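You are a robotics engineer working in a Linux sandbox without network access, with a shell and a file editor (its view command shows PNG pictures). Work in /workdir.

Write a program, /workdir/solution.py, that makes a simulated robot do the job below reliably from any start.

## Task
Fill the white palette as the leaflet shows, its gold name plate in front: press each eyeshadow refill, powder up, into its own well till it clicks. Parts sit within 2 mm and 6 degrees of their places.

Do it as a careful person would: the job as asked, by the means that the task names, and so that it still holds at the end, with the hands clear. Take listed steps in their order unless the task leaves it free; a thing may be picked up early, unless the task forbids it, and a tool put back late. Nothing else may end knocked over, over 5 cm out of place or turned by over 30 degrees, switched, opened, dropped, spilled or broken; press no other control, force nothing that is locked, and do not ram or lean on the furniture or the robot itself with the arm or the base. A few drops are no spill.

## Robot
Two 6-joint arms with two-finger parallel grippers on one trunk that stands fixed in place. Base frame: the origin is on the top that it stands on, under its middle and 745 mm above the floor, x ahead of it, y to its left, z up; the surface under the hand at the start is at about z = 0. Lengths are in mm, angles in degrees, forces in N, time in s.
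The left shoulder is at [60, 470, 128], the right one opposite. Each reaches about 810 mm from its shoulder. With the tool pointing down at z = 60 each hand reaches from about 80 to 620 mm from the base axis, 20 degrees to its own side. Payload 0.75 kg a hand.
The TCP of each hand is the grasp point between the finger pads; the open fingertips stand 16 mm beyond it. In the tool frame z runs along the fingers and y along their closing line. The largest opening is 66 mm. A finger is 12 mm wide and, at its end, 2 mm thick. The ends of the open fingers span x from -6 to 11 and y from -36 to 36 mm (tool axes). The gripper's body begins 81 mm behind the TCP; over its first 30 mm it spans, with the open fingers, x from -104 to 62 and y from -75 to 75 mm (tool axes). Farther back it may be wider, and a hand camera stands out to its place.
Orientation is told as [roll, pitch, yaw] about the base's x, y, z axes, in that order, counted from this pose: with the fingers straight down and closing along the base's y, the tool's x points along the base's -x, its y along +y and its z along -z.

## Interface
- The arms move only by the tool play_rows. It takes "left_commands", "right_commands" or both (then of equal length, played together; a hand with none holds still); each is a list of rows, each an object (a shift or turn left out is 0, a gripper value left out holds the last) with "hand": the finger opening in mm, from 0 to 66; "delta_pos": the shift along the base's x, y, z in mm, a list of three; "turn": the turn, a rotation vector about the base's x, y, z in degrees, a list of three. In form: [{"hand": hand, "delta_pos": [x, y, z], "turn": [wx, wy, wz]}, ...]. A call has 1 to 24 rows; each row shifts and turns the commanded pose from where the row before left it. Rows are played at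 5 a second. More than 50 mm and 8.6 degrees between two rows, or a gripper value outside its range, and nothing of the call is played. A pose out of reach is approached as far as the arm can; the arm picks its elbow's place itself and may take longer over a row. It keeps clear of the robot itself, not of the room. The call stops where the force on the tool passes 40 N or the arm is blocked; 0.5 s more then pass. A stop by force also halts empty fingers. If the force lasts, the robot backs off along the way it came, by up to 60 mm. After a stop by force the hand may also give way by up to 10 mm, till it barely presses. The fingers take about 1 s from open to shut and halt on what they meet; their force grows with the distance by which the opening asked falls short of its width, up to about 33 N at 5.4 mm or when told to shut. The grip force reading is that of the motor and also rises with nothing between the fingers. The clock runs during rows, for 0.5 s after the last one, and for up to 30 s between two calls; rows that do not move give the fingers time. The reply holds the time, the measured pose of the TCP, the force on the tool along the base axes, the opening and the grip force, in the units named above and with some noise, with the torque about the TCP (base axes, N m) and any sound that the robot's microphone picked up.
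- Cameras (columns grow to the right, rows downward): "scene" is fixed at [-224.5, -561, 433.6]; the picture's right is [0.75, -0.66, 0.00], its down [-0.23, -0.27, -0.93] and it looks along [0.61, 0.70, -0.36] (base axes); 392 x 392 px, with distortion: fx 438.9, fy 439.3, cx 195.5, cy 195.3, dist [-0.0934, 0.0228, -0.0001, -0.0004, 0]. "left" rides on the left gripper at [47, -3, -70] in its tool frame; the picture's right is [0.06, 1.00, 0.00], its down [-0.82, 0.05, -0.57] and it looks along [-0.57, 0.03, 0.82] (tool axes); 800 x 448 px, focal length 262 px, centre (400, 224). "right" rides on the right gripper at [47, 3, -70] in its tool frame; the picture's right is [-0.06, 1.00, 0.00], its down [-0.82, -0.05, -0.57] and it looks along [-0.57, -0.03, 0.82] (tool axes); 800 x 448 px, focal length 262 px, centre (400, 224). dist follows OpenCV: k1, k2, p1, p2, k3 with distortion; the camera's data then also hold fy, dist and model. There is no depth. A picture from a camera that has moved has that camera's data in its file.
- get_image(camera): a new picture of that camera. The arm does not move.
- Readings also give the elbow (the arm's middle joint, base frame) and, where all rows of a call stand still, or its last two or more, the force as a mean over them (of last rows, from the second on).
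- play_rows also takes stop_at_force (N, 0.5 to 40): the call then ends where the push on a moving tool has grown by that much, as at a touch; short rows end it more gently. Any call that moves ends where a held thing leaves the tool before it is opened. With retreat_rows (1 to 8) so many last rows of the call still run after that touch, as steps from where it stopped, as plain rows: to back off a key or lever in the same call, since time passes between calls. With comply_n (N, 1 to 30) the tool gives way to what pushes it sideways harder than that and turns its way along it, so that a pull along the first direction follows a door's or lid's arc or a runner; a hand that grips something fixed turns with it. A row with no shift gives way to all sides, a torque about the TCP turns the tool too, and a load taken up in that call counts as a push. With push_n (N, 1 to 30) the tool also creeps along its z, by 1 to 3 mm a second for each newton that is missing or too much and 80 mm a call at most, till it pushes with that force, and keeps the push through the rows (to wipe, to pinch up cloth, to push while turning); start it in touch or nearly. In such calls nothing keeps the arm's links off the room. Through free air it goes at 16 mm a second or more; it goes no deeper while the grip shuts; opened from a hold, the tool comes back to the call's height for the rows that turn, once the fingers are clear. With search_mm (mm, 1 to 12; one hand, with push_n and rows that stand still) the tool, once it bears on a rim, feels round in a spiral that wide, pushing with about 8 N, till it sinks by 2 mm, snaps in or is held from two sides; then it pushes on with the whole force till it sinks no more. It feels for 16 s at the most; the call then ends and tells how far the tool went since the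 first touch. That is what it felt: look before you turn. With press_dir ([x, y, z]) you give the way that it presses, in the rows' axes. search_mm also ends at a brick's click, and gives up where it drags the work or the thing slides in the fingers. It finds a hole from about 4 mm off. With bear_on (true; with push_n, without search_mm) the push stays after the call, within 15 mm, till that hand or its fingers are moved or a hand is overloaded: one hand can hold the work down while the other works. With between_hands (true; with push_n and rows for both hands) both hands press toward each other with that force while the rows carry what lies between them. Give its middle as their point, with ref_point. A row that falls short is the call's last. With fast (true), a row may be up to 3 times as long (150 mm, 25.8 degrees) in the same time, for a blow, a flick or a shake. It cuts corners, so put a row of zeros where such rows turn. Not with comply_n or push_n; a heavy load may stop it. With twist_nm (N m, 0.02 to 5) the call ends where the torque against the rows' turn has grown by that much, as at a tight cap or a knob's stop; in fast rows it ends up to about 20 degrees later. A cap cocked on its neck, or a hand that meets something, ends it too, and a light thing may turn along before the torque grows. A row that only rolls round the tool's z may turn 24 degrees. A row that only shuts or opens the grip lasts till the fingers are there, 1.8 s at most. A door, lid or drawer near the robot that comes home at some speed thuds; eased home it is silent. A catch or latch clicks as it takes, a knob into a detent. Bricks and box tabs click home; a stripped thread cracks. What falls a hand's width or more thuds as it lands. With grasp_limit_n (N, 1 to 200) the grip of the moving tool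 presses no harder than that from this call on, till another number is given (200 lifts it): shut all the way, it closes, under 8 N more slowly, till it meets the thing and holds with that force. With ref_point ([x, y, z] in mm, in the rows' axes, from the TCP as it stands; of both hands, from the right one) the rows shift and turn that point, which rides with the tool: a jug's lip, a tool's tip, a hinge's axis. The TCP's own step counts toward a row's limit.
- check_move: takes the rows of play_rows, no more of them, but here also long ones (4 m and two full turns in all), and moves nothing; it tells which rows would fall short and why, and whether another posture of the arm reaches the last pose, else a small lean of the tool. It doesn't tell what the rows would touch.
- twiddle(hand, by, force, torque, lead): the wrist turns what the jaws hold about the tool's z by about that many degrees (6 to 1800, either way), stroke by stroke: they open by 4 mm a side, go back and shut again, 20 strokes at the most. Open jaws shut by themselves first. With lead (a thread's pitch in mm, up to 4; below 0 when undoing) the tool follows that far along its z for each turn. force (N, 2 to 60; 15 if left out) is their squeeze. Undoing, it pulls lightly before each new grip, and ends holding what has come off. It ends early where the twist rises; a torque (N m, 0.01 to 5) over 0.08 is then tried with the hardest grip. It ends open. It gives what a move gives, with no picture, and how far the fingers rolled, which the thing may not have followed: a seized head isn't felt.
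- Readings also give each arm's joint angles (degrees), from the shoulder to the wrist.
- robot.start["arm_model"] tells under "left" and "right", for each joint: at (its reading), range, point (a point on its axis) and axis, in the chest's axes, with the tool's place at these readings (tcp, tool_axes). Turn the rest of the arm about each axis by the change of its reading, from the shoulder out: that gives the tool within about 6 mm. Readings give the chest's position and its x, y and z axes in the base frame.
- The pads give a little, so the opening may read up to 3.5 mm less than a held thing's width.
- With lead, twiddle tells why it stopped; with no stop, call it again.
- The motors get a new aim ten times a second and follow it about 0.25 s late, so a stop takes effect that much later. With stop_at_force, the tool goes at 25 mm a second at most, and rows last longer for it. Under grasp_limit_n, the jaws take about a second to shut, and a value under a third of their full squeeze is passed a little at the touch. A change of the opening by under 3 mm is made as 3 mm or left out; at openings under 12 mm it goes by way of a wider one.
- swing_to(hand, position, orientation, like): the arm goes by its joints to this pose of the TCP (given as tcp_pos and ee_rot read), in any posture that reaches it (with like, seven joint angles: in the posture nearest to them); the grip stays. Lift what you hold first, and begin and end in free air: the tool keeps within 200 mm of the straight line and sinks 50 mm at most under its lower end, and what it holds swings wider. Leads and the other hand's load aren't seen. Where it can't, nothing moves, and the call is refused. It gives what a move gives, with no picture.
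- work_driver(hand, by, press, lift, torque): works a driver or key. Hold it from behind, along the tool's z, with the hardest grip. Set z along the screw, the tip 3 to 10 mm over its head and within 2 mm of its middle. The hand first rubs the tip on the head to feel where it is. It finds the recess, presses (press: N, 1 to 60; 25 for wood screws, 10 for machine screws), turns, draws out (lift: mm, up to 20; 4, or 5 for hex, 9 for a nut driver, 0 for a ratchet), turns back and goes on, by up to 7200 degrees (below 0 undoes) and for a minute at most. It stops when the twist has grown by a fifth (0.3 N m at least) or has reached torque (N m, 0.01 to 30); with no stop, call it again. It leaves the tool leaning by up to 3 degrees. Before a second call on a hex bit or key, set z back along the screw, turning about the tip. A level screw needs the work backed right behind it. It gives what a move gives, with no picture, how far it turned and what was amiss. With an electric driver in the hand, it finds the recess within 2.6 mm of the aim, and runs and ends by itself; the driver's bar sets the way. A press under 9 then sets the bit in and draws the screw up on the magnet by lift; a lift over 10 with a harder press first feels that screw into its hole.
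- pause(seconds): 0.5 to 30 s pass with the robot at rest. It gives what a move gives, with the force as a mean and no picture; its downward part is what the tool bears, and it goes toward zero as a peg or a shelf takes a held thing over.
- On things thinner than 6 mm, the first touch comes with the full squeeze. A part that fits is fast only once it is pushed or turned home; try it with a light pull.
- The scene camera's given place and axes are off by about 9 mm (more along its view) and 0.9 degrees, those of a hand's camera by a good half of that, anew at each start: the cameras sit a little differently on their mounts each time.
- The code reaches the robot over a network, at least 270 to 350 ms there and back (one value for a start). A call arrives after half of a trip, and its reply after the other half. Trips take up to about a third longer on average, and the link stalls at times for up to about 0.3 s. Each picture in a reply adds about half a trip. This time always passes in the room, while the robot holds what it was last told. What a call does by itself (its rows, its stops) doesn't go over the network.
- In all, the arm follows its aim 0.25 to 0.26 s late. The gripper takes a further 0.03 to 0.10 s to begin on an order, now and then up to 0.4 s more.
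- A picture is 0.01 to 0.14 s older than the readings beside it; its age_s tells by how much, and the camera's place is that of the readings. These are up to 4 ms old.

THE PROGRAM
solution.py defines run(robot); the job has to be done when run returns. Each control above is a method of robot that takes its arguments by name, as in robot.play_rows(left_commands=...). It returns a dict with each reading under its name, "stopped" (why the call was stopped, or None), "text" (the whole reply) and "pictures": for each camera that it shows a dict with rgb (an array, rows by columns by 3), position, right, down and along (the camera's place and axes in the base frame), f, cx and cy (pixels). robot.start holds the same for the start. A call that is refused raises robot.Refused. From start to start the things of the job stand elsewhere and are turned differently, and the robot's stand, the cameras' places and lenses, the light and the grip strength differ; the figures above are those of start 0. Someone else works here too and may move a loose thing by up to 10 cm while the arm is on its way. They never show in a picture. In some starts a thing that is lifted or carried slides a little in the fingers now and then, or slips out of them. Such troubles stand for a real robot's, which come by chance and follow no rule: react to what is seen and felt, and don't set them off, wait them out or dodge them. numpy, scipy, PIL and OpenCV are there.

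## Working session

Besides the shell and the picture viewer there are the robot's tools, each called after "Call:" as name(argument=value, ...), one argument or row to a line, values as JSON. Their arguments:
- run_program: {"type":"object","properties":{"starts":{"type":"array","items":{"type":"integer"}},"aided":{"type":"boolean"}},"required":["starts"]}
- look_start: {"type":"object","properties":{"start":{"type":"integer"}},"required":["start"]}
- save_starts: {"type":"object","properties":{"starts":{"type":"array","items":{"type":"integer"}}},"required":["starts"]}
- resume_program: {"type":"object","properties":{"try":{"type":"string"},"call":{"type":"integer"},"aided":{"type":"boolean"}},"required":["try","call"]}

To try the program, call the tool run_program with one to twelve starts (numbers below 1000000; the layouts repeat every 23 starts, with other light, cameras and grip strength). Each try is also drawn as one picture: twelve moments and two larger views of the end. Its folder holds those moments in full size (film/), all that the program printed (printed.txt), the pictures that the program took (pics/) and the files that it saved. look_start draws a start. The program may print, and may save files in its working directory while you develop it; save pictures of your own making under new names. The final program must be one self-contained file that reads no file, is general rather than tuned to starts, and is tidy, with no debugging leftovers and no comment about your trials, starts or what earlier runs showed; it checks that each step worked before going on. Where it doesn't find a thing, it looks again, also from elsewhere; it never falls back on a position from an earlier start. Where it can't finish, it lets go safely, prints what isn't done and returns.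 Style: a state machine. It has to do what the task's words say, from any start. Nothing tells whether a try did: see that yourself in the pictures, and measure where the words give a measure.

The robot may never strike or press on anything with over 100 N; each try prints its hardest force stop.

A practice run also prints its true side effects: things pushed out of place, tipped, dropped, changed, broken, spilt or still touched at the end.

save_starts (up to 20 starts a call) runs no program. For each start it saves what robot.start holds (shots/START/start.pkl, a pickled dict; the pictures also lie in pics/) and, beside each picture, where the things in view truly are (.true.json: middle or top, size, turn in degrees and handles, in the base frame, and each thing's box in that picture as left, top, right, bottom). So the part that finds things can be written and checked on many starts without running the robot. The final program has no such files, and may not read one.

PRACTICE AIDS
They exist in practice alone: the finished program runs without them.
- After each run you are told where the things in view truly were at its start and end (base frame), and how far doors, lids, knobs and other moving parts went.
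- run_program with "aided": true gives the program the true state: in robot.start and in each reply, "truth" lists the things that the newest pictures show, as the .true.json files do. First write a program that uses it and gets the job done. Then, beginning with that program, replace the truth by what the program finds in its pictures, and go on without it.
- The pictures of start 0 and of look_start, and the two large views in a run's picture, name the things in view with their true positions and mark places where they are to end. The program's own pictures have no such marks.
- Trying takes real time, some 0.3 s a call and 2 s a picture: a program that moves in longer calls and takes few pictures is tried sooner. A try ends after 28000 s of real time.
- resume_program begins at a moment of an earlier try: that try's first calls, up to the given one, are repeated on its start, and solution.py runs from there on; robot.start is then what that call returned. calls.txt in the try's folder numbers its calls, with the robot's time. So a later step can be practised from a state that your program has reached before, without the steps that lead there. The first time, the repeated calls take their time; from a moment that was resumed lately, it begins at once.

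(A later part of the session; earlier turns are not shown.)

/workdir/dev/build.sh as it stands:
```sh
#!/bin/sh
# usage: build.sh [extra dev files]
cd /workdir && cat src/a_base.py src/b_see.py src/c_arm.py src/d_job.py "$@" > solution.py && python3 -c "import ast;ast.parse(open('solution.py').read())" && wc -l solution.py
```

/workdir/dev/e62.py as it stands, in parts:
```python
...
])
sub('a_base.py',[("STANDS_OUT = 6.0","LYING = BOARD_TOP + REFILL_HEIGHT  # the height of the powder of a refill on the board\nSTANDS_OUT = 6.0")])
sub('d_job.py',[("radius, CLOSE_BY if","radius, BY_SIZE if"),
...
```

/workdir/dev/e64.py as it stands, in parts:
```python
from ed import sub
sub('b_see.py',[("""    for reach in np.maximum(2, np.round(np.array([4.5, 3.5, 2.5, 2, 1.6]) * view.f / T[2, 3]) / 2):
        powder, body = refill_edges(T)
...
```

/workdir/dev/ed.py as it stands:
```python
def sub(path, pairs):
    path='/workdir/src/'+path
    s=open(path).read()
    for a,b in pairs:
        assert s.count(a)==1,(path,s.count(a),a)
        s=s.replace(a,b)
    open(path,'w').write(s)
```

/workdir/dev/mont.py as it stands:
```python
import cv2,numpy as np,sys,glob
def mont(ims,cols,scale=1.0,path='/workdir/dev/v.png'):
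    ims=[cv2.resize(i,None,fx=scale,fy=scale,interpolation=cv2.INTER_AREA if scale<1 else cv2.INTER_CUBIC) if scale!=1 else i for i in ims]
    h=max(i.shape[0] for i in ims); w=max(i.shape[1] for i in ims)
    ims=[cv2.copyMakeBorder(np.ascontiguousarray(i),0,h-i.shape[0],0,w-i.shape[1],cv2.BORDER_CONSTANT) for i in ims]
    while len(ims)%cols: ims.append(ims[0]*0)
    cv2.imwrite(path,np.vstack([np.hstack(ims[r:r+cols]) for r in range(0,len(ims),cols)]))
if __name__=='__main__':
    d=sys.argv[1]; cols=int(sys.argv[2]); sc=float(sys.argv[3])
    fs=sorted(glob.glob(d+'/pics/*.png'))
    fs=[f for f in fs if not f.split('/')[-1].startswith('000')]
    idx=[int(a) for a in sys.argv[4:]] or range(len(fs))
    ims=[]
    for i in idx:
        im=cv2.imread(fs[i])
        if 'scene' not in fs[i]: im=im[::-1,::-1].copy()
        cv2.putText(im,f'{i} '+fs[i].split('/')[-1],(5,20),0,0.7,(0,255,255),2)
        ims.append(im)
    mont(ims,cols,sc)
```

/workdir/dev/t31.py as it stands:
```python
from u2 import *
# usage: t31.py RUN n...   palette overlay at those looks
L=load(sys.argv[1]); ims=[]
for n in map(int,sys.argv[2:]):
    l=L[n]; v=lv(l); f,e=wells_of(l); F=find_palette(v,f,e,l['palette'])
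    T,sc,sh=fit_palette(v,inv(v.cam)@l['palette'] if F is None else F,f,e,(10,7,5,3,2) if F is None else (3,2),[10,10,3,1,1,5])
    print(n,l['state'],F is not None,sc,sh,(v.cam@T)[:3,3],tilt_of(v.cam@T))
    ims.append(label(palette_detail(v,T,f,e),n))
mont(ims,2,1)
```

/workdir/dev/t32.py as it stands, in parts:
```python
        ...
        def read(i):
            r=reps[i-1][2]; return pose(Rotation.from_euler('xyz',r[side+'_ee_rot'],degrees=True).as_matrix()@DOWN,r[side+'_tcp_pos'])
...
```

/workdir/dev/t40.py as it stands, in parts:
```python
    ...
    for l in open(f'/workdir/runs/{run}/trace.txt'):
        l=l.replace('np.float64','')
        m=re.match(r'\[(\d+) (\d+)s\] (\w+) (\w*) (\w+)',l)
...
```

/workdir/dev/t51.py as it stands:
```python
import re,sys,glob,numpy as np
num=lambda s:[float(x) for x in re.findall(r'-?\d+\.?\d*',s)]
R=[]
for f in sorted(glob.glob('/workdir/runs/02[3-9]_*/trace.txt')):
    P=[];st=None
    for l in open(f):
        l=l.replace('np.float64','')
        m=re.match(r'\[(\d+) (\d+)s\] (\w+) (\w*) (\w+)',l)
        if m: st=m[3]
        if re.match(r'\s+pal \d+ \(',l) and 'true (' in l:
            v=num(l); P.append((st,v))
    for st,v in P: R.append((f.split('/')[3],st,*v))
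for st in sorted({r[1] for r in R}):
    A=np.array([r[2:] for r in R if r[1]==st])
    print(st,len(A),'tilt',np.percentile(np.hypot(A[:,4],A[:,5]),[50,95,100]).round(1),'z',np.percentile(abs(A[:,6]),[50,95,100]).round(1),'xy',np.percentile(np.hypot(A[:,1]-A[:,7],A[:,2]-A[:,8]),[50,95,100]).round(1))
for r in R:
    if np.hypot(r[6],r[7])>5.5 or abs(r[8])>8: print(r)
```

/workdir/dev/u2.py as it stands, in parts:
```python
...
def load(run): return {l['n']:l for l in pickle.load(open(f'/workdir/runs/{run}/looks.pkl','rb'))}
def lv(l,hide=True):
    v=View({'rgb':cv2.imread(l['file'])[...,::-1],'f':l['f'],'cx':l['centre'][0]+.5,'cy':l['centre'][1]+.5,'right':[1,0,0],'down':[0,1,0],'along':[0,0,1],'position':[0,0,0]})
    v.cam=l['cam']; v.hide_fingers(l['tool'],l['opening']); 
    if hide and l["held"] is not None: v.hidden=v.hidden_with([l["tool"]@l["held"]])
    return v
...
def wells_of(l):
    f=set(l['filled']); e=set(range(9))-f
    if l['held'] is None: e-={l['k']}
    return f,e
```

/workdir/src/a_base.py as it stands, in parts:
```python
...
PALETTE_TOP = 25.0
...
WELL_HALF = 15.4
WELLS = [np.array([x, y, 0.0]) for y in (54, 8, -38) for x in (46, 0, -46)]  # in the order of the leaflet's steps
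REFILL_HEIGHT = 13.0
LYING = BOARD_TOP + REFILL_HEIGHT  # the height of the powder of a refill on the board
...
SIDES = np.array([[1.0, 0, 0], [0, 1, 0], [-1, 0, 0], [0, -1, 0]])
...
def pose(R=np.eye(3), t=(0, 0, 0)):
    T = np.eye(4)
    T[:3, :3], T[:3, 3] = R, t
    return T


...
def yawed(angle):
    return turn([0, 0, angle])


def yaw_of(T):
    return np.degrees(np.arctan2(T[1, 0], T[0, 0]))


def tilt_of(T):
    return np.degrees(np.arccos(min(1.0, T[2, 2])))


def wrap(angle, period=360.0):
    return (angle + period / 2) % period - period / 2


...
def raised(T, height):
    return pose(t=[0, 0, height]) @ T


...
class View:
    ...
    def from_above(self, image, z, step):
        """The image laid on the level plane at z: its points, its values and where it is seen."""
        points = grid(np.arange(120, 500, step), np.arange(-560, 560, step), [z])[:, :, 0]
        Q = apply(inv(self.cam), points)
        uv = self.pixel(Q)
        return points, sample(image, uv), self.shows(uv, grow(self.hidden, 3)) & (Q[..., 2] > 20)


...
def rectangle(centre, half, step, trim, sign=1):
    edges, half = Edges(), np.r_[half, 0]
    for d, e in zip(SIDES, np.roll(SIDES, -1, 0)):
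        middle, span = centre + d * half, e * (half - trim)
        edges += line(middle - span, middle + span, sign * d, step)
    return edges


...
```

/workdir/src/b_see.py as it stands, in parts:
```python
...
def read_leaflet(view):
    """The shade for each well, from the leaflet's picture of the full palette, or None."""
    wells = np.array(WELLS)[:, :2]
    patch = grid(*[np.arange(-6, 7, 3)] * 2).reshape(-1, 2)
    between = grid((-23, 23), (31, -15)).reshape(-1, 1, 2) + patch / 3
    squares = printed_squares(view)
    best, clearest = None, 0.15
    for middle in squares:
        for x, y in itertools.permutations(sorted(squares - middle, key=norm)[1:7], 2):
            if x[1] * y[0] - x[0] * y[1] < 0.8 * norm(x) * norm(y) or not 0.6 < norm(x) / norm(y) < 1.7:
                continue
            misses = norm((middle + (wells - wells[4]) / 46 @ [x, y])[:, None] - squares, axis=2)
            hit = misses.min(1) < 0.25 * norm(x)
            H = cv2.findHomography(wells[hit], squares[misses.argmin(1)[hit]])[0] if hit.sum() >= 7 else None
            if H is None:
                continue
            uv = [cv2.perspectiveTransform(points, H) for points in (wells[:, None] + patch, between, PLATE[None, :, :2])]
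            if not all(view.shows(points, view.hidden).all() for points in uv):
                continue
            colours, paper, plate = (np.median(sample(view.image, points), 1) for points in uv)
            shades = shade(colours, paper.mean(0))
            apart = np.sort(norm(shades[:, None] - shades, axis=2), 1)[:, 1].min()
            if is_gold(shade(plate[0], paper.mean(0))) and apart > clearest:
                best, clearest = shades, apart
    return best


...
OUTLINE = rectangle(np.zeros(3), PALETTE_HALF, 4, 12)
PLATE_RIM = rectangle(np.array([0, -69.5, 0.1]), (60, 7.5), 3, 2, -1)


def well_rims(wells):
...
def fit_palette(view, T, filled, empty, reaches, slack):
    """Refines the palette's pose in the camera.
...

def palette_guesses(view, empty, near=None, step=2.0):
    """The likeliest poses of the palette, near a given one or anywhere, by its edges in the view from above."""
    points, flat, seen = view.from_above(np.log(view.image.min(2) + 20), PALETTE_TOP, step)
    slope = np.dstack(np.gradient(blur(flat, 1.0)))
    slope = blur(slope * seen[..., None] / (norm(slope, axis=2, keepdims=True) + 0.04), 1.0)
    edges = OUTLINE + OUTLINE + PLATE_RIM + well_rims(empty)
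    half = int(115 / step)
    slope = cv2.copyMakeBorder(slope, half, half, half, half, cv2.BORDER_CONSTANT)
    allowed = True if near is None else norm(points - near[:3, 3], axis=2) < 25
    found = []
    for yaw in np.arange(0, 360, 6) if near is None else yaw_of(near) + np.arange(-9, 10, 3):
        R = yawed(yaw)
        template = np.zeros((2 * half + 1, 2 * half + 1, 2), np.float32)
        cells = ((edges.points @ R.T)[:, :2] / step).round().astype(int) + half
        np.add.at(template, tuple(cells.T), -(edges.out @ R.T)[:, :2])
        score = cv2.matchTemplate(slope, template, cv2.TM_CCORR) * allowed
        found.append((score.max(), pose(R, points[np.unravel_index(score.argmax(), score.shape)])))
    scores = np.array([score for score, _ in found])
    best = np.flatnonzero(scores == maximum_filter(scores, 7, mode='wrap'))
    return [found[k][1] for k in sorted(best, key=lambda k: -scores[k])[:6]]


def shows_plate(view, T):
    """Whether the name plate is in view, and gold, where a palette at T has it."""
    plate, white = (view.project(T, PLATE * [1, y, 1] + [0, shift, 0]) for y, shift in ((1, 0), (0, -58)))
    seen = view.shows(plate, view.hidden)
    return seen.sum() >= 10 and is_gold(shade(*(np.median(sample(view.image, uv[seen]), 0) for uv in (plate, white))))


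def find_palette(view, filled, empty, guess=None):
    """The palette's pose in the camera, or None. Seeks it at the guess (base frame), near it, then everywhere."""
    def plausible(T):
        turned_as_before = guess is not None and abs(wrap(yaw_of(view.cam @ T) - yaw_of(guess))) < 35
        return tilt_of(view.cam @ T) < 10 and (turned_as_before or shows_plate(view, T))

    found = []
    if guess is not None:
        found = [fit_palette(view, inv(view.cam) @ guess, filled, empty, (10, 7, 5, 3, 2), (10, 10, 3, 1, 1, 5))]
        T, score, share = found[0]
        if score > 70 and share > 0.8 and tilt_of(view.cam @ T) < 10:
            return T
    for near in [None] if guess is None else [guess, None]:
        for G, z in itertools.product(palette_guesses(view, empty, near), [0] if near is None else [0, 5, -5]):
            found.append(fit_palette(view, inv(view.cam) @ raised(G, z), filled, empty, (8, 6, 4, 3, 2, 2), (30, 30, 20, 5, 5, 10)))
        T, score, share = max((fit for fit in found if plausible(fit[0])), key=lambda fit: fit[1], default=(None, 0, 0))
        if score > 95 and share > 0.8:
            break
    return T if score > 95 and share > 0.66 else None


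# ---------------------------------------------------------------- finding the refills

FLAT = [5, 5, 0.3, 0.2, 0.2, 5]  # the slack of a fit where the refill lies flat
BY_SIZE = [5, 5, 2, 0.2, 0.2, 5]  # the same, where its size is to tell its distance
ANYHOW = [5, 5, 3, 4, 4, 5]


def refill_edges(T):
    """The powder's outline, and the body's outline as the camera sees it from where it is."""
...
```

```bash
cd /workdir/dev; python3 t51.py; cat > t53.py <<'E'
from u2 import *
L=load('026_start116')
for n in (42,71):
    l=L[n]; v=lv(l); f,e=wells_of(l); guess=l['palette']; t=l['truth']['white refill palette']
    print(n,'guess',guess[:3,3],yaw_of(guess),'true',t['centre'],t['yaw'])
    for near in (guess,None):
        for G in palette_guesses(v,e,near):
            for z in (0,5,-5,11,-11):
                T,sc,sh=fit_palette(v,inv(v.cam)@raised(G,z),f,e,(8,6,4,3,2,2),(30,30,20,5,5,10))
                if sc>0 or z==0: print('  ',near is not None,G[:2,3],round(yaw_of(G)),z,'->',sc,round(sh,2),(v.cam@T)[:3,3],round(tilt_of(v.cam@T),1))
E
python3 t53.py
```

```text
begin 26 tilt [2.3 4.  4.3] z [0.4 2.8 4.6] xy [ 5.8 13.9 20. ]
carry 548 tilt [2.4 4.1 6. ] z [ 1.9  4.3 10.2] xy [ 3.8  9.8 17.6]
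insert 325 tilt [2.3 4.1 6. ] z [ 1.7  4.1 10.5] xy [ 3.6  9.6 15.4]
inspect 65 tilt [2.3 4.3 4.5] z [1.  2.8 3.3] xy [ 4.3  9.2 11.9]
line_up 108 tilt [1.6 3.7 4.3] z [1.5 3.3 3.9] xy [ 2.9  8.3 12.8]
locate 244 tilt [2.2 4.1 5.6] z [ 1.1  3.7 13.7] xy [ 6.5 17.3 28. ]
press 330 tilt [2.1 4.1 6.1] z [1.2 3.1 7. ] xy [ 4.  10.3 15.2]
seek_palette 3 tilt [2.3 3.9 4.1] z [0.2 1.8 2. ] xy [3.2 7.3 7.8]
set_down 24 tilt [2.4 3.5 5.5] z [0.8 2.3 5.5] xy [ 4.  21.1 22.8]
survey 198 tilt [2.3 4.2 6.2] z [1.1 2.9 4.7] xy [ 5.2 14.9 25.1]
turn_palette 28 tilt [1.4 3.  3. ] z [0.9 3.1 3.1] xy [3.  7.4 7.7]
('024_start61', 'survey', 3.0, 295.0, 49.5, -91.1, -1.5, -6.0, -2.4, 297.0, 60.0, 17.0, -90.0)
('024_start61', 'set_down', 64.0, 301.3, 45.1, -93.6, -1.5, -5.3, -5.5, 300.0, 56.0, 17.0, -91.0)
('024_start61', 'carry', 104.0, 300.8, 47.6, -92.7, -2.3, -5.5, -9.5, 301.0, 55.0, 17.0, -92.0)
('024_start61', 'carry', 106.0, 301.3, 48.3, -92.8, -2.5, -5.4, -9.8, 301.0, 55.0, 17.0, -92.0)
('024_start61', 'insert', 110.0, 303.0, 50.9, -92.3, -2.6, -5.4, -9.7, 302.0, 57.0, 17.0, -91.0)
('024_start61', 'press', 114.0, 302.3, 49.0, -92.3, -2.1, -5.7, -6.8, 302.0, 57.0, 17.0, -91.0)
('024_start61', 'locate', 192.0, 310.7, 44.4, -93.6, -2.8, -4.9, -2.4, 307.0, 50.0, 17.0, -91.0)
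('024_start61', 'carry', 201.0, 306.6, 41.4, -92.0, -2.1, -5.5, -10.2, 307.0, 50.0, 17.0, -91.0)
('024_start61', 'carry', 203.0, 307.0, 41.6, -92.2, -1.9, -5.5, -9.8, 307.0, 50.0, 17.0, -91.0)
('024_start61', 'insert', 206.0, 308.4, 44.0, -92.7, -2.0, -5.4, -10.5, 308.0, 52.0, 17.0, -92.0)
('024_start61', 'press', 210.0, 307.8, 42.7, -92.3, -1.4, -5.7, -7.0, 308.0, 52.0, 17.0, -92.0)
('026_start116', 'locate', 62.0, 355.4, 17.2, -89.0, -0.6, 2.7, 13.7, 362.0, 32.0, 17.0, -88.0)
42 guess [371.28  12.91  25.  ] -92.77029009754573 true [359.0, 30.0, 17.0] -89.0
   True [354.  -4.] -90 0 -> -86 0.19 [357.83  -6.61  24.25] 5.6
   False [354.  36.] -90 0 -> -2 0.37 [356.36  35.97  26.97] 2.1
   False [354.  36.] -90 -5 -> 310 0.95 [362.76  28.96  32.4 ] 1.5
   False [368.  38.] -6 0 -> -120 0.29 [369.45  37.63  24.79] 2.7
   False [368.  38.] -6 -5 -> 1 0.4 [370.63  30.02  29.91] 2.0
   False [368.  46.] 180 0 -> 55 0.44 [371.04  36.82  30.65] 3.4
   False [368.  46.] 180 -5 -> 69 0.6 [370.92  36.73  30.27] 2.6
   False [376.  38.] 90 0 -> 132 0.59 [378.7   28.71  31.9 ] 1.5
   False [376.  38.] 90 -5 -> 132 0.59 [378.7   28.71  31.9 ] 1.5
   False [390.   0.] 54 0 -> -254 0.11 [391.21  -2.09  25.39] 3.3
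71 guess [355.35  17.23  25.  ] -89.0204797858963 true [362.0, 32.0, 17.0] -88.0
   True [364.  10.] -89 0 -> -143 0.24 [361.98   9.12  28.24] 4.6
   False [362.  26.] 90 0 -> -174 0.17 [362.25  25.35  28.19] 2.7
   False [362.  10.] -90 0 -> -144 0.27 [361.76   9.64  28.29] 4.8
   False [358. -22.] -174 0 -> -224 0.16 [359.49 -21.63  26.28] 1.9
   False [354.  26.] 6 0 -> -112 0.3 [353.75  24.22  22.57] 1.0
   False [348.   0.] 156 0 -> -234 0.15 [347.36   0.07  26.81] 2.7
   False [392.  32.] -24 0 -> -198 0.19 [391.31  32.46  26.1 ] 1.6
```

```bash
cd /workdir/dev; cp -r ../src ../src_026; cat > e90.py <<'E'
from ed import sub
sub('b_see.py',[
('''def palette_guesses(view, empty, near=None, step=2.0):
    """The likeliest poses of the palette, near a given one or anywhere, by its edges in the view from above."""
    points, flat, seen = view.from_above(np.log(view.image.min(2) + 20), PALETTE_TOP, step)
''','''def palette_guesses(view, empty, near=None, higher=0.0, step=2.0):
    """The likeliest poses of the palette, near a given one or anywhere, by its edges in the view from above."""
    points, flat, seen = view.from_above(np.log(view.image.min(2) + 20), PALETTE_TOP + higher, step)
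'''),
('''    allowed = True if near is None else norm(points - near[:3, 3], axis=2) < 25
''','''    allowed = True if near is None else norm((points - near[:3, 3])[..., :2], axis=2) < 30
'''),
('''    for near in [None] if guess is None else [guess, None]:
        for G, z in itertools.product(palette_guesses(view, empty, near), [0] if near is None else [0, 5, -5]):
            found.append(fit_palette(view, inv(view.cam) @ raised(G, z), filled, empty, (8, 6, 4, 3, 2, 2), (30, 30, 20, 5, 5, 10)))
''','''    nearby = [] if guess is None else [(guess, (0, 5, -5)), (guess, (10, -10, 15, -15))]
    for near, heights in nearby + [(None, (0,))]:
        for G in itertools.chain(*(palette_guesses(view, empty, near, higher) for higher in heights)):
            found.append(fit_palette(view, inv(view.cam) @ G, filled, empty, (8, 6, 4, 3, 2, 2), (30, 30, 20, 5, 5, 10)))
'''),
])
E
PYTHONPATH=. python3 e90.py; ls ../runs/*/looks.pkl | wc -l; ls ../runs/*/looks.pkl | tail -40 | cut -d/ -f3 | tr '\n' ' '; python3 t31.py 026_start116 42 71
```

```text
36
020_start2 020_start8 021_start10 021_start19 021_start8 022_start1 022_start13 022_start18 022_start19 022_start4 022_start7 023_start34 023_start36 023_start39 023_start40 023_start46 023_start58 024_start48 024_start49 024_start51 024_start52 024_start54 024_start55 024_start60 024_start61 024_start66 024_start67 024_start68 024_start79 025_start100 025_start101 025_start103 025_start113 025_start114 025_start97 026_start116 42 carry True 310 0.9481481481481482 [362.77  28.96  32.4 ] 1.541148471765661
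71 carry True 352 1.0 [360.54  35.69  41.26] 2.9600362720664144
```

```bash
cd /workdir/dev; cat > t54.py <<'E'
from u2 import *
old={}
for f in ('a_base','b_see'): exec(compile(open(f'/workdir/src_026/{f}.py').read(),f,'exec'),old)
rng=np.random.default_rng(0); N=0; T0=T1=0
for run in sys.argv[1:]:
  for n,l in load(run).items():
    if l['palette'] is None or l['state'] in('take_refill','measure'): continue
    v=lv(l); f,e=wells_of(l); t=l['truth']['white refill palette']
    t0=time.process_time(); A=old['find_palette'](v,f,e,l['palette']); t1=time.process_time(); B=find_palette(v,f,e,l['palette']); t2=time.process_time()
    T0+=t1-t0; T1+=t2-t1; N+=1
    d=lambda F: None if F is None else (round(norm((v.cam@F)[:2,3]-t['centre'][:2]),1),round(wrap(yaw_of(v.cam@F)-t['yaw']),1),round((v.cam@F)[2,3]-25,1),round(tilt_of(v.cam@F),1))
    if (A is None)!=(B is None) or (A is not None and norm((A-B)[:3,3])>1): print(run,n,l['state'],'old',d(A),'new',d(B),flush=True)
print(N,T0,T1)
E
(timeout 560 python3 t54.py 024_start48 024_start49 024_start51 024_start52 024_start54 024_start55 025_start100 025_start101 025_start103 026_start116 > o1.txt 2>&1 &) ; timeout 560 python3 t54.py 024_start60 024_start61 024_start66 024_start67 024_start68 024_start79 025_start113 025_start114 025_start97 > o2.txt 2>&1; sleep 15; sed 's/np.float64//g' o1.txt o2.txt
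```

```text
024_start54 169 locate old None new ((13.8), (-4.6), (-0.8), (0.5))
025_start101 237 locate old None new ((13.0), (-2.6), (-0.3), (1.2))
025_start101 308 locate old ((10.0), (3.7), (-1.0), (2.5)) new None
531 170.87664102500034 279.78914112499945
```

```bash
cd /workdir/dev; sleep 45; sed 's/np.float64//g' o1.txt; echo; sed 's/np.float64//g' o2.txt; pgrep -fa t54
```

```text
024_start54 169 locate old None new ((13.8), (-4.6), (-0.8), (0.5))
025_start101 237 locate old None new ((13.0), (-2.6), (-0.3), (1.2))
025_start101 308 locate old ((10.0), (3.7), (-1.0), (2.5)) new None
026_start116 42 carry old None new ((3.9), (-2.2), (7.4), (1.5))
026_start116 71 carry old None new ((4.0), (-0.7), (16.3), (3.0))
026_start116 265 locate old None new ((3.1), (-0.1), (-0.4), (0.8))
598 194.70047225500053 316.07695266400015

531 170.87664102500034 279.78914112499945
```

```bash
cd /workdir/dev; cat > t55.py <<'E'
from u2 import *
from collections import Counter
rng=np.random.default_rng(int(sys.argv[1])); C=Counter(); t00=time.time()
LL=[(run,n,l) for run in sys.argv[2:] for n,l in load(run).items() if l['palette'] is not None and l['state'] in('carry','line_up','insert','press')]
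for i in rng.permutation(len(LL)):
    if time.time()-t00>520: break
    run,n,l=LL[i]
    v=lv(l); f,e=wells_of(l); t=l['truth']['white refill palette']
    A=find_palette(v,f,e,l['palette'])
    if A is None: continue
    P=v.cam@A
    d=np.array([(1,0),(-1,0),(0,1),(0,-1),(1,1),(-1,1),(1,-1),(-1,-1),(2,0),(-2,0),(0,2),(0,-2)][rng.integers(12)])*46+rng.normal(0,3,2)
    G=P@pose(yawed(rng.normal(0,1.5)),[*d,0]); G=pose(yawed(yaw_of(G)),[*G[:2,3],25])
    B=find_palette(v,f,e,G)
    r='none' if B is None else 'ok' if norm((A-B)[:3,3])<3 else 'WRONG'
    C[l['state'],r]+=1
    if r=='WRONG': print(run,n,l['state'],len(f),d,(inv(A)@B)[:3,3],fit_palette(v,B,f,e,(3,2),[10,10,3,1,1,5])[1:],fit_palette(v,A,f,e,(3,2),[10,10,3,1,1,5])[1:],flush=True)
print(sorted(C.items()))
E
(timeout 570 python3 t55.py 1 024_start48 024_start49 024_start51 024_start52 024_start54 024_start55 026_start116 > o1.txt 2>&1 &) ; timeout 570 python3 t55.py 2 024_start60 024_start61 024_start66 024_start67 024_start68 024_start79 > o2.txt 2>&1; sleep 5; sed 's/np.float64//g' o1.txt o2.txt
```

```text
026_start116 179 carry 4 [-45.57   2.35] [-45.97   0.05  -0.03] (np.int64(212), (0.8895027624309392)) (np.int64(302), (0.9595959595959596))
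024_start49 34 carry 0 [45.27  2.19] [46.   -0.01 -0.01] (np.int64(123), (0.6907216494845361)) (np.int64(214), (0.972027972027972))
[(('carry', 'WRONG'), 2), (('carry', 'none'), 8), (('carry', 'ok'), 56), (('insert', 'none'), 8), (('insert', 'ok'), 32), (('line_up', 'ok'), 5), (('press', 'none'), 12), (('press', 'ok'), 30)]
024_start66 63 insert 1 [-49.86  -4.75] [-45.99  -0.02  -0.04] (np.int64(218), (0.8617021276595744)) (np.int64(305), (0.98))
024_start68 179 carry 6 [43.7  48.29] [-46.02  -0.01   0.09] (np.int64(156), (0.7474747474747475)) (np.int64(211), (0.8681318681318682))
024_start61 131 carry 4 [-45.57   2.18] [-46.02   0.03  -0.02] (np.int64(201), (0.8554913294797688)) (np.int64(257), (0.9))
024_start79 149 insert 4 [-49.14   3.11] [-46.01   0.01   0.  ] (np.int64(174), (0.8275862068965517)) (np.int64(219), (0.9324324324324325))
024_start79 89 carry 2 [40.89 44.35] [-0.01 46.    0.02] (np.int64(112), (0.6796116504854369)) (np.int64(176), (0.935064935064935))
024_start79 153 press 5 [-46.4   -2.08] [-45.98  -0.05   0.03] (np.int64(198), (0.9014084507042254)) (np.int64(251), (0.9111111111111111))
024_start79 146 carry 4 [-46.01   0.42] [-46.02   0.    -0.  ] (np.int64(194), (0.896774193548387)) (np.int64(256), (0.9157303370786517))
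[(('carry', 'WRONG'), 4), (('carry', 'none'), 2), (('carry', 'ok'), 63), (('insert', 'WRONG'), 2), (('insert', 'none'), 10), (('insert', 'ok'), 29), (('press', 'WRONG'), 1), (('press', 'none'), 17), (('press', 'ok'), 23)]
```

```bash
cd /workdir/dev; cat > t56.py <<'E'
from u2 import *
R=[]; tt=0
for run in sys.argv[1:]:
  for n,l in load(run).items():
    if l['palette'] is None or l['state'] not in('carry','line_up','insert','press','inspect','set_down'): continue
    v=lv(l); f,e=wells_of(l)
    T,sc,sh=fit_palette(v,inv(v.cam)@l['palette'],f,e,(10,7,5,3,2),(10,10,3,1,1,5))
    if not(sc>70 and sh>0.8): continue
    t0=time.process_time()
    nb=[fit_palette(v,T@pose(t=46*d),f,e,(3,2),(10,10,3,1,1,5))[1:] for d in SIDES]
    tt+=time.process_time()-t0
    b=max(nb); R.append(b[0]-sc)
    if b[0]-sc>-15: print(run,n,l['state'],len(f),sc,round(sh,2),b,flush=True)
print(len(R),np.percentile(R,[50,90,99,100]),tt/len(R))
E
(timeout 570 python3 t56.py 024_start48 024_start49 024_start51 024_start52 024_start54 024_start55 026_start116 025_start100 025_start101 025_start103 023_start34 023_start36 023_start39 > o1.txt 2>&1 &) ; timeout 570 python3 t56.py 024_start60 024_start61 024_start66 024_start67 024_start68 024_start79 025_start113 025_start114 025_start97 023_start40 023_start46 023_start58 > o2.txt 2>&1; sleep 25; sed 's/np.float64//g; s/np.int64//g' o1.txt o2.txt
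```

```text
446 [-125.    -58.    -37.45  -22.  ] 0.1051479325381166
413 [-135.  -59.  -41.  -28.] 0.105730100552058
```

```bash
cd /workdir/dev; cat > e91.py <<'E'
from ed import sub
import re
s=open('/workdir/src/b_see.py').read()
a=s.index('def find_palette('); b=s.index('# ---------------------------------------------------------------- finding the refills')
new='''def find_palette(view, filled, empty, guess=None):
    """The palette's pose in the camera, or None. Seeks it at the guess (base frame), near it, then everywhere."""
    def plausible(T):
        turned_as_before = guess is not None and abs(wrap(yaw_of(view.cam @ T) - yaw_of(guess))) < 35
        return tilt_of(view.cam @ T) < 10 and (turned_as_before or shows_plate(view, T))

    def best_of(fits):
        """The rows of wells look alike, so the best fit also has to beat those that lie one row aside."""
        fits = sorted((fit for fit in fits if plausible(fit[0])), key=lambda fit: fit[1])[-1:]
        fits += [fit_palette(view, T @ pose(t=PITCH * d), filled, empty, (3, 2), CLOSE) for T, _, _ in fits for d in SIDES]
        return max(fits, key=lambda fit: fit[1], default=(None, 0, 0))

    found, searches = [], [(None, [0])]
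    if guess is not None:
        found.append(fit_palette(view, inv(view.cam) @ guess, filled, empty, (10, 7, 5, 3, 2), CLOSE))
        T, score, share = best_of(found)
        if score > 70 and share > 0.8:
            return T
        searches = [(guess, [0, 5, -5]), (guess, [10, -10, 15, -15])] + searches
    for near, heights in searches:
        for G in itertools.chain(*(palette_guesses(view, empty, near, higher) for higher in heights)):
            found.append(fit_palette(view, inv(view.cam) @ G, filled, empty, (8, 6, 4, 3, 2, 2), ROUGH))
        T, score, share = best_of(found)
        if score > 95 and share > 0.8:
            break
    return T if score > 95 and share > 0.66 else None


'''
open('/workdir/src/b_see.py','w').write(s[:a]+new+s[b:])
sub('b_see.py',[('''PLATE_RIM = rectangle(np.array([0, -69.5, 0.1]), (60, 7.5), 3, 2, -1)
''','''PLATE_RIM = rectangle(np.array([0, -69.5, 0.1]), (60, 7.5), 3, 2, -1)
CLOSE, ROUGH = [10, 10, 3, 1, 1, 5], [30, 30, 20, 5, 5, 10]  # the slack of a fit, by how good its guess is
'''),
("(wells - wells[4]) / 46 @ [x, y]","(wells - wells[4]) / PITCH @ [x, y]")])
sub('a_base.py',[('''WELLS = [np.array([x, y, 0.0]) for y in (54, 8, -38) for x in (46, 0, -46)]  # in the order of the leaflet's steps
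''','''PITCH = 46.0
WELLS = [np.array([x * PITCH, y * PITCH + 8, 0]) for y in (1, 0, -1) for x in (1, 0, -1)]  # in the leaflet's order
''')])
E
PYTHONPATH=. python3 e91.py; python3 t31.py 026_start116 42 71
(timeout 560 python3 t55.py 1 024_start48 024_start49 024_start51 024_start52 024_start54 024_start55 026_start116 > o1.txt 2>&1 &) ; timeout 560 python3 t55.py 2 024_start60 024_start61 024_start66 024_start67 024_start68 024_start79 > o2.txt 2>&1; sleep 5; sed 's/np.float64//g' o1.txt o2.txt
```

```text
42 carry True 310 0.9481481481481482 [362.77  28.96  32.4 ] 1.541148471765661
71 carry True 352 1.0 [360.54  35.69  41.26] 2.9600362720664144
026_start116 90 carry 1 [-90.29  -1.47] [-46.     0.01   0.01] (np.int64(236), (0.8090909090909091)) (np.int64(374), (0.9920318725099602))
024_start49 214 carry 7 [48.76 48.8 ] [46.02 -0.04 -0.04] (np.int64(165), (0.8571428571428571)) (np.int64(214), (0.9215686274509803))
024_start51 123 press 5 [-46.12 -46.6 ] [-46.11  -0.13  -0.07] (np.int64(157), (0.8571428571428571)) (np.int64(206), (0.9438202247191011))
[(('carry', 'WRONG'), 2), (('carry', 'none'), 6), (('carry', 'ok'), 77), (('insert', 'none'), 3), (('insert', 'ok'), 41), (('line_up', 'ok'), 8), (('press', 'WRONG'), 1), (('press', 'none'), 5), (('press', 'ok'), 46)]
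024_start79 222 insert 7 [-94.04  -0.88] [-46.02   0.01  -0.03] (np.int64(120), (0.75)) (np.int64(167), (0.9523809523809523))
024_start68 206 carry 7 [44.63 48.14] [45.97 -0.06 -0.03] (np.int64(135), (0.8226950354609929)) (np.int64(214), (0.9411764705882353))
024_start68 49 insert 1 [-42.24  45.38] [-46.    -0.06  -0.13] (np.int64(240), (0.8709677419354839)) (np.int64(311), (1.0))
024_start60 205 carry 7 [96.25 -1.36] [46.06 -0.04 -0.06] (np.int64(141), (0.8346456692913385)) (np.int64(234), (0.956140350877193))
024_start68 142 press 5 [-42.61 -47.78] [-46.     0.01   0.03] (np.int64(213), (0.8690476190476191)) (np.int64(289), (0.961352657004831))
[(('carry', 'WRONG'), 2), (('carry', 'ok'), 87), (('insert', 'WRONG'), 2), (('insert', 'none'), 4), (('insert', 'ok'), 40), (('press', 'WRONG'), 1), (('press', 'none'), 2), (('press', 'ok'), 46)]
```

```bash
cd /workdir/dev; cat > e92.py <<'E'
from ed import sub
sub('b_see.py',[('''        """The rows of wells look alike, so the best fit also has to beat those that lie one row aside."""
        fits = sorted((fit for fit in fits if plausible(fit[0])), key=lambda fit: fit[1])[-1:]
        fits += [fit_palette(view, T @ pose(t=PITCH * d), filled, empty, (3, 2), CLOSE) for T, _, _ in fits for d in SIDES]
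        return max(fits, key=lambda fit: fit[1], default=(None, 0, 0))
''','''        """The rows of wells look alike, so the best fit also has to beat those that lie one row aside."""
        best = max((fit for fit in fits if plausible(fit[0])), key=lambda fit: fit[1], default=(None, 0, 0))
        if best[1] <= 0:
            return best
        aside = [fit_palette(view, best[0] @ pose(t=PITCH * d), filled, empty, (3, 2), CLOSE) for d in SIDES]
        better = [fit for fit in aside if fit[1] > best[1] and plausible(fit[0])]
        return best_of(better) if better else best
''')])
E
PYTHONPATH=. python3 e92.py; python3 t31.py 026_start116 42 71
(timeout 560 python3 t55.py 1 024_start48 024_start49 024_start51 024_start52 024_start54 024_start55 026_start116 > o1.txt 2>&1 &) ; timeout 560 python3 t55.py 2 024_start60 024_start61 024_start66 024_start67 024_start68 024_start79 > o2.txt 2>&1; sleep 5; sed 's/np.float64//g' o1.txt o2.txt
```

```text
42 carry True 310 0.9481481481481482 [362.77  28.96  32.4 ] 1.541148471765661
71 carry True 352 1.0 [360.54  35.69  41.26] 2.9600362720664144
[(('carry', 'none'), 6), (('carry', 'ok'), 79), (('insert', 'none'), 4), (('insert', 'ok'), 42), (('line_up', 'ok'), 8), (('press', 'none'), 7), (('press', 'ok'), 45)]
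[(('carry', 'none'), 1), (('carry', 'ok'), 93), (('insert', 'none'), 5), (('insert', 'ok'), 44), (('press', 'none'), 6), (('press', 'ok'), 44)]
```

```bash
cd /workdir/dev; (timeout 570 python3 t54.py 024_start48 024_start49 024_start51 024_start52 024_start54 025_start101 026_start116 > o1.txt 2>&1 &) ; timeout 570 python3 t54.py 024_start60 024_start61 024_start66 024_start67 024_start68 024_start79 025_start113 > o2.txt 2>&1; sleep 20; sed 's/np.float64//g' o1.txt o2.txt; pgrep -fa t54; cd ..; sh dev/build.sh; awk 'length>130' solution.py | wc -l
```

```text
024_start54 169 locate old None new ((13.8), (-4.6), (-0.8), (0.5))
025_start101 237 locate old None new ((13.0), (-2.6), (-0.3), (1.2))
025_start101 308 locate old ((10.0), (3.7), (-1.0), (2.5)) new None
026_start116 42 carry old None new ((3.9), (-2.2), (7.4), (1.5))
026_start116 71 carry old None new ((4.0), (-0.7), (16.3), (3.0))
026_start116 265 locate old None new ((3.1), (-0.1), (-0.4), (0.8))
386 93.45999591000052 193.09727255599952
405 110.50114631400024 230.17950200399977
1411 solution.py
2
```

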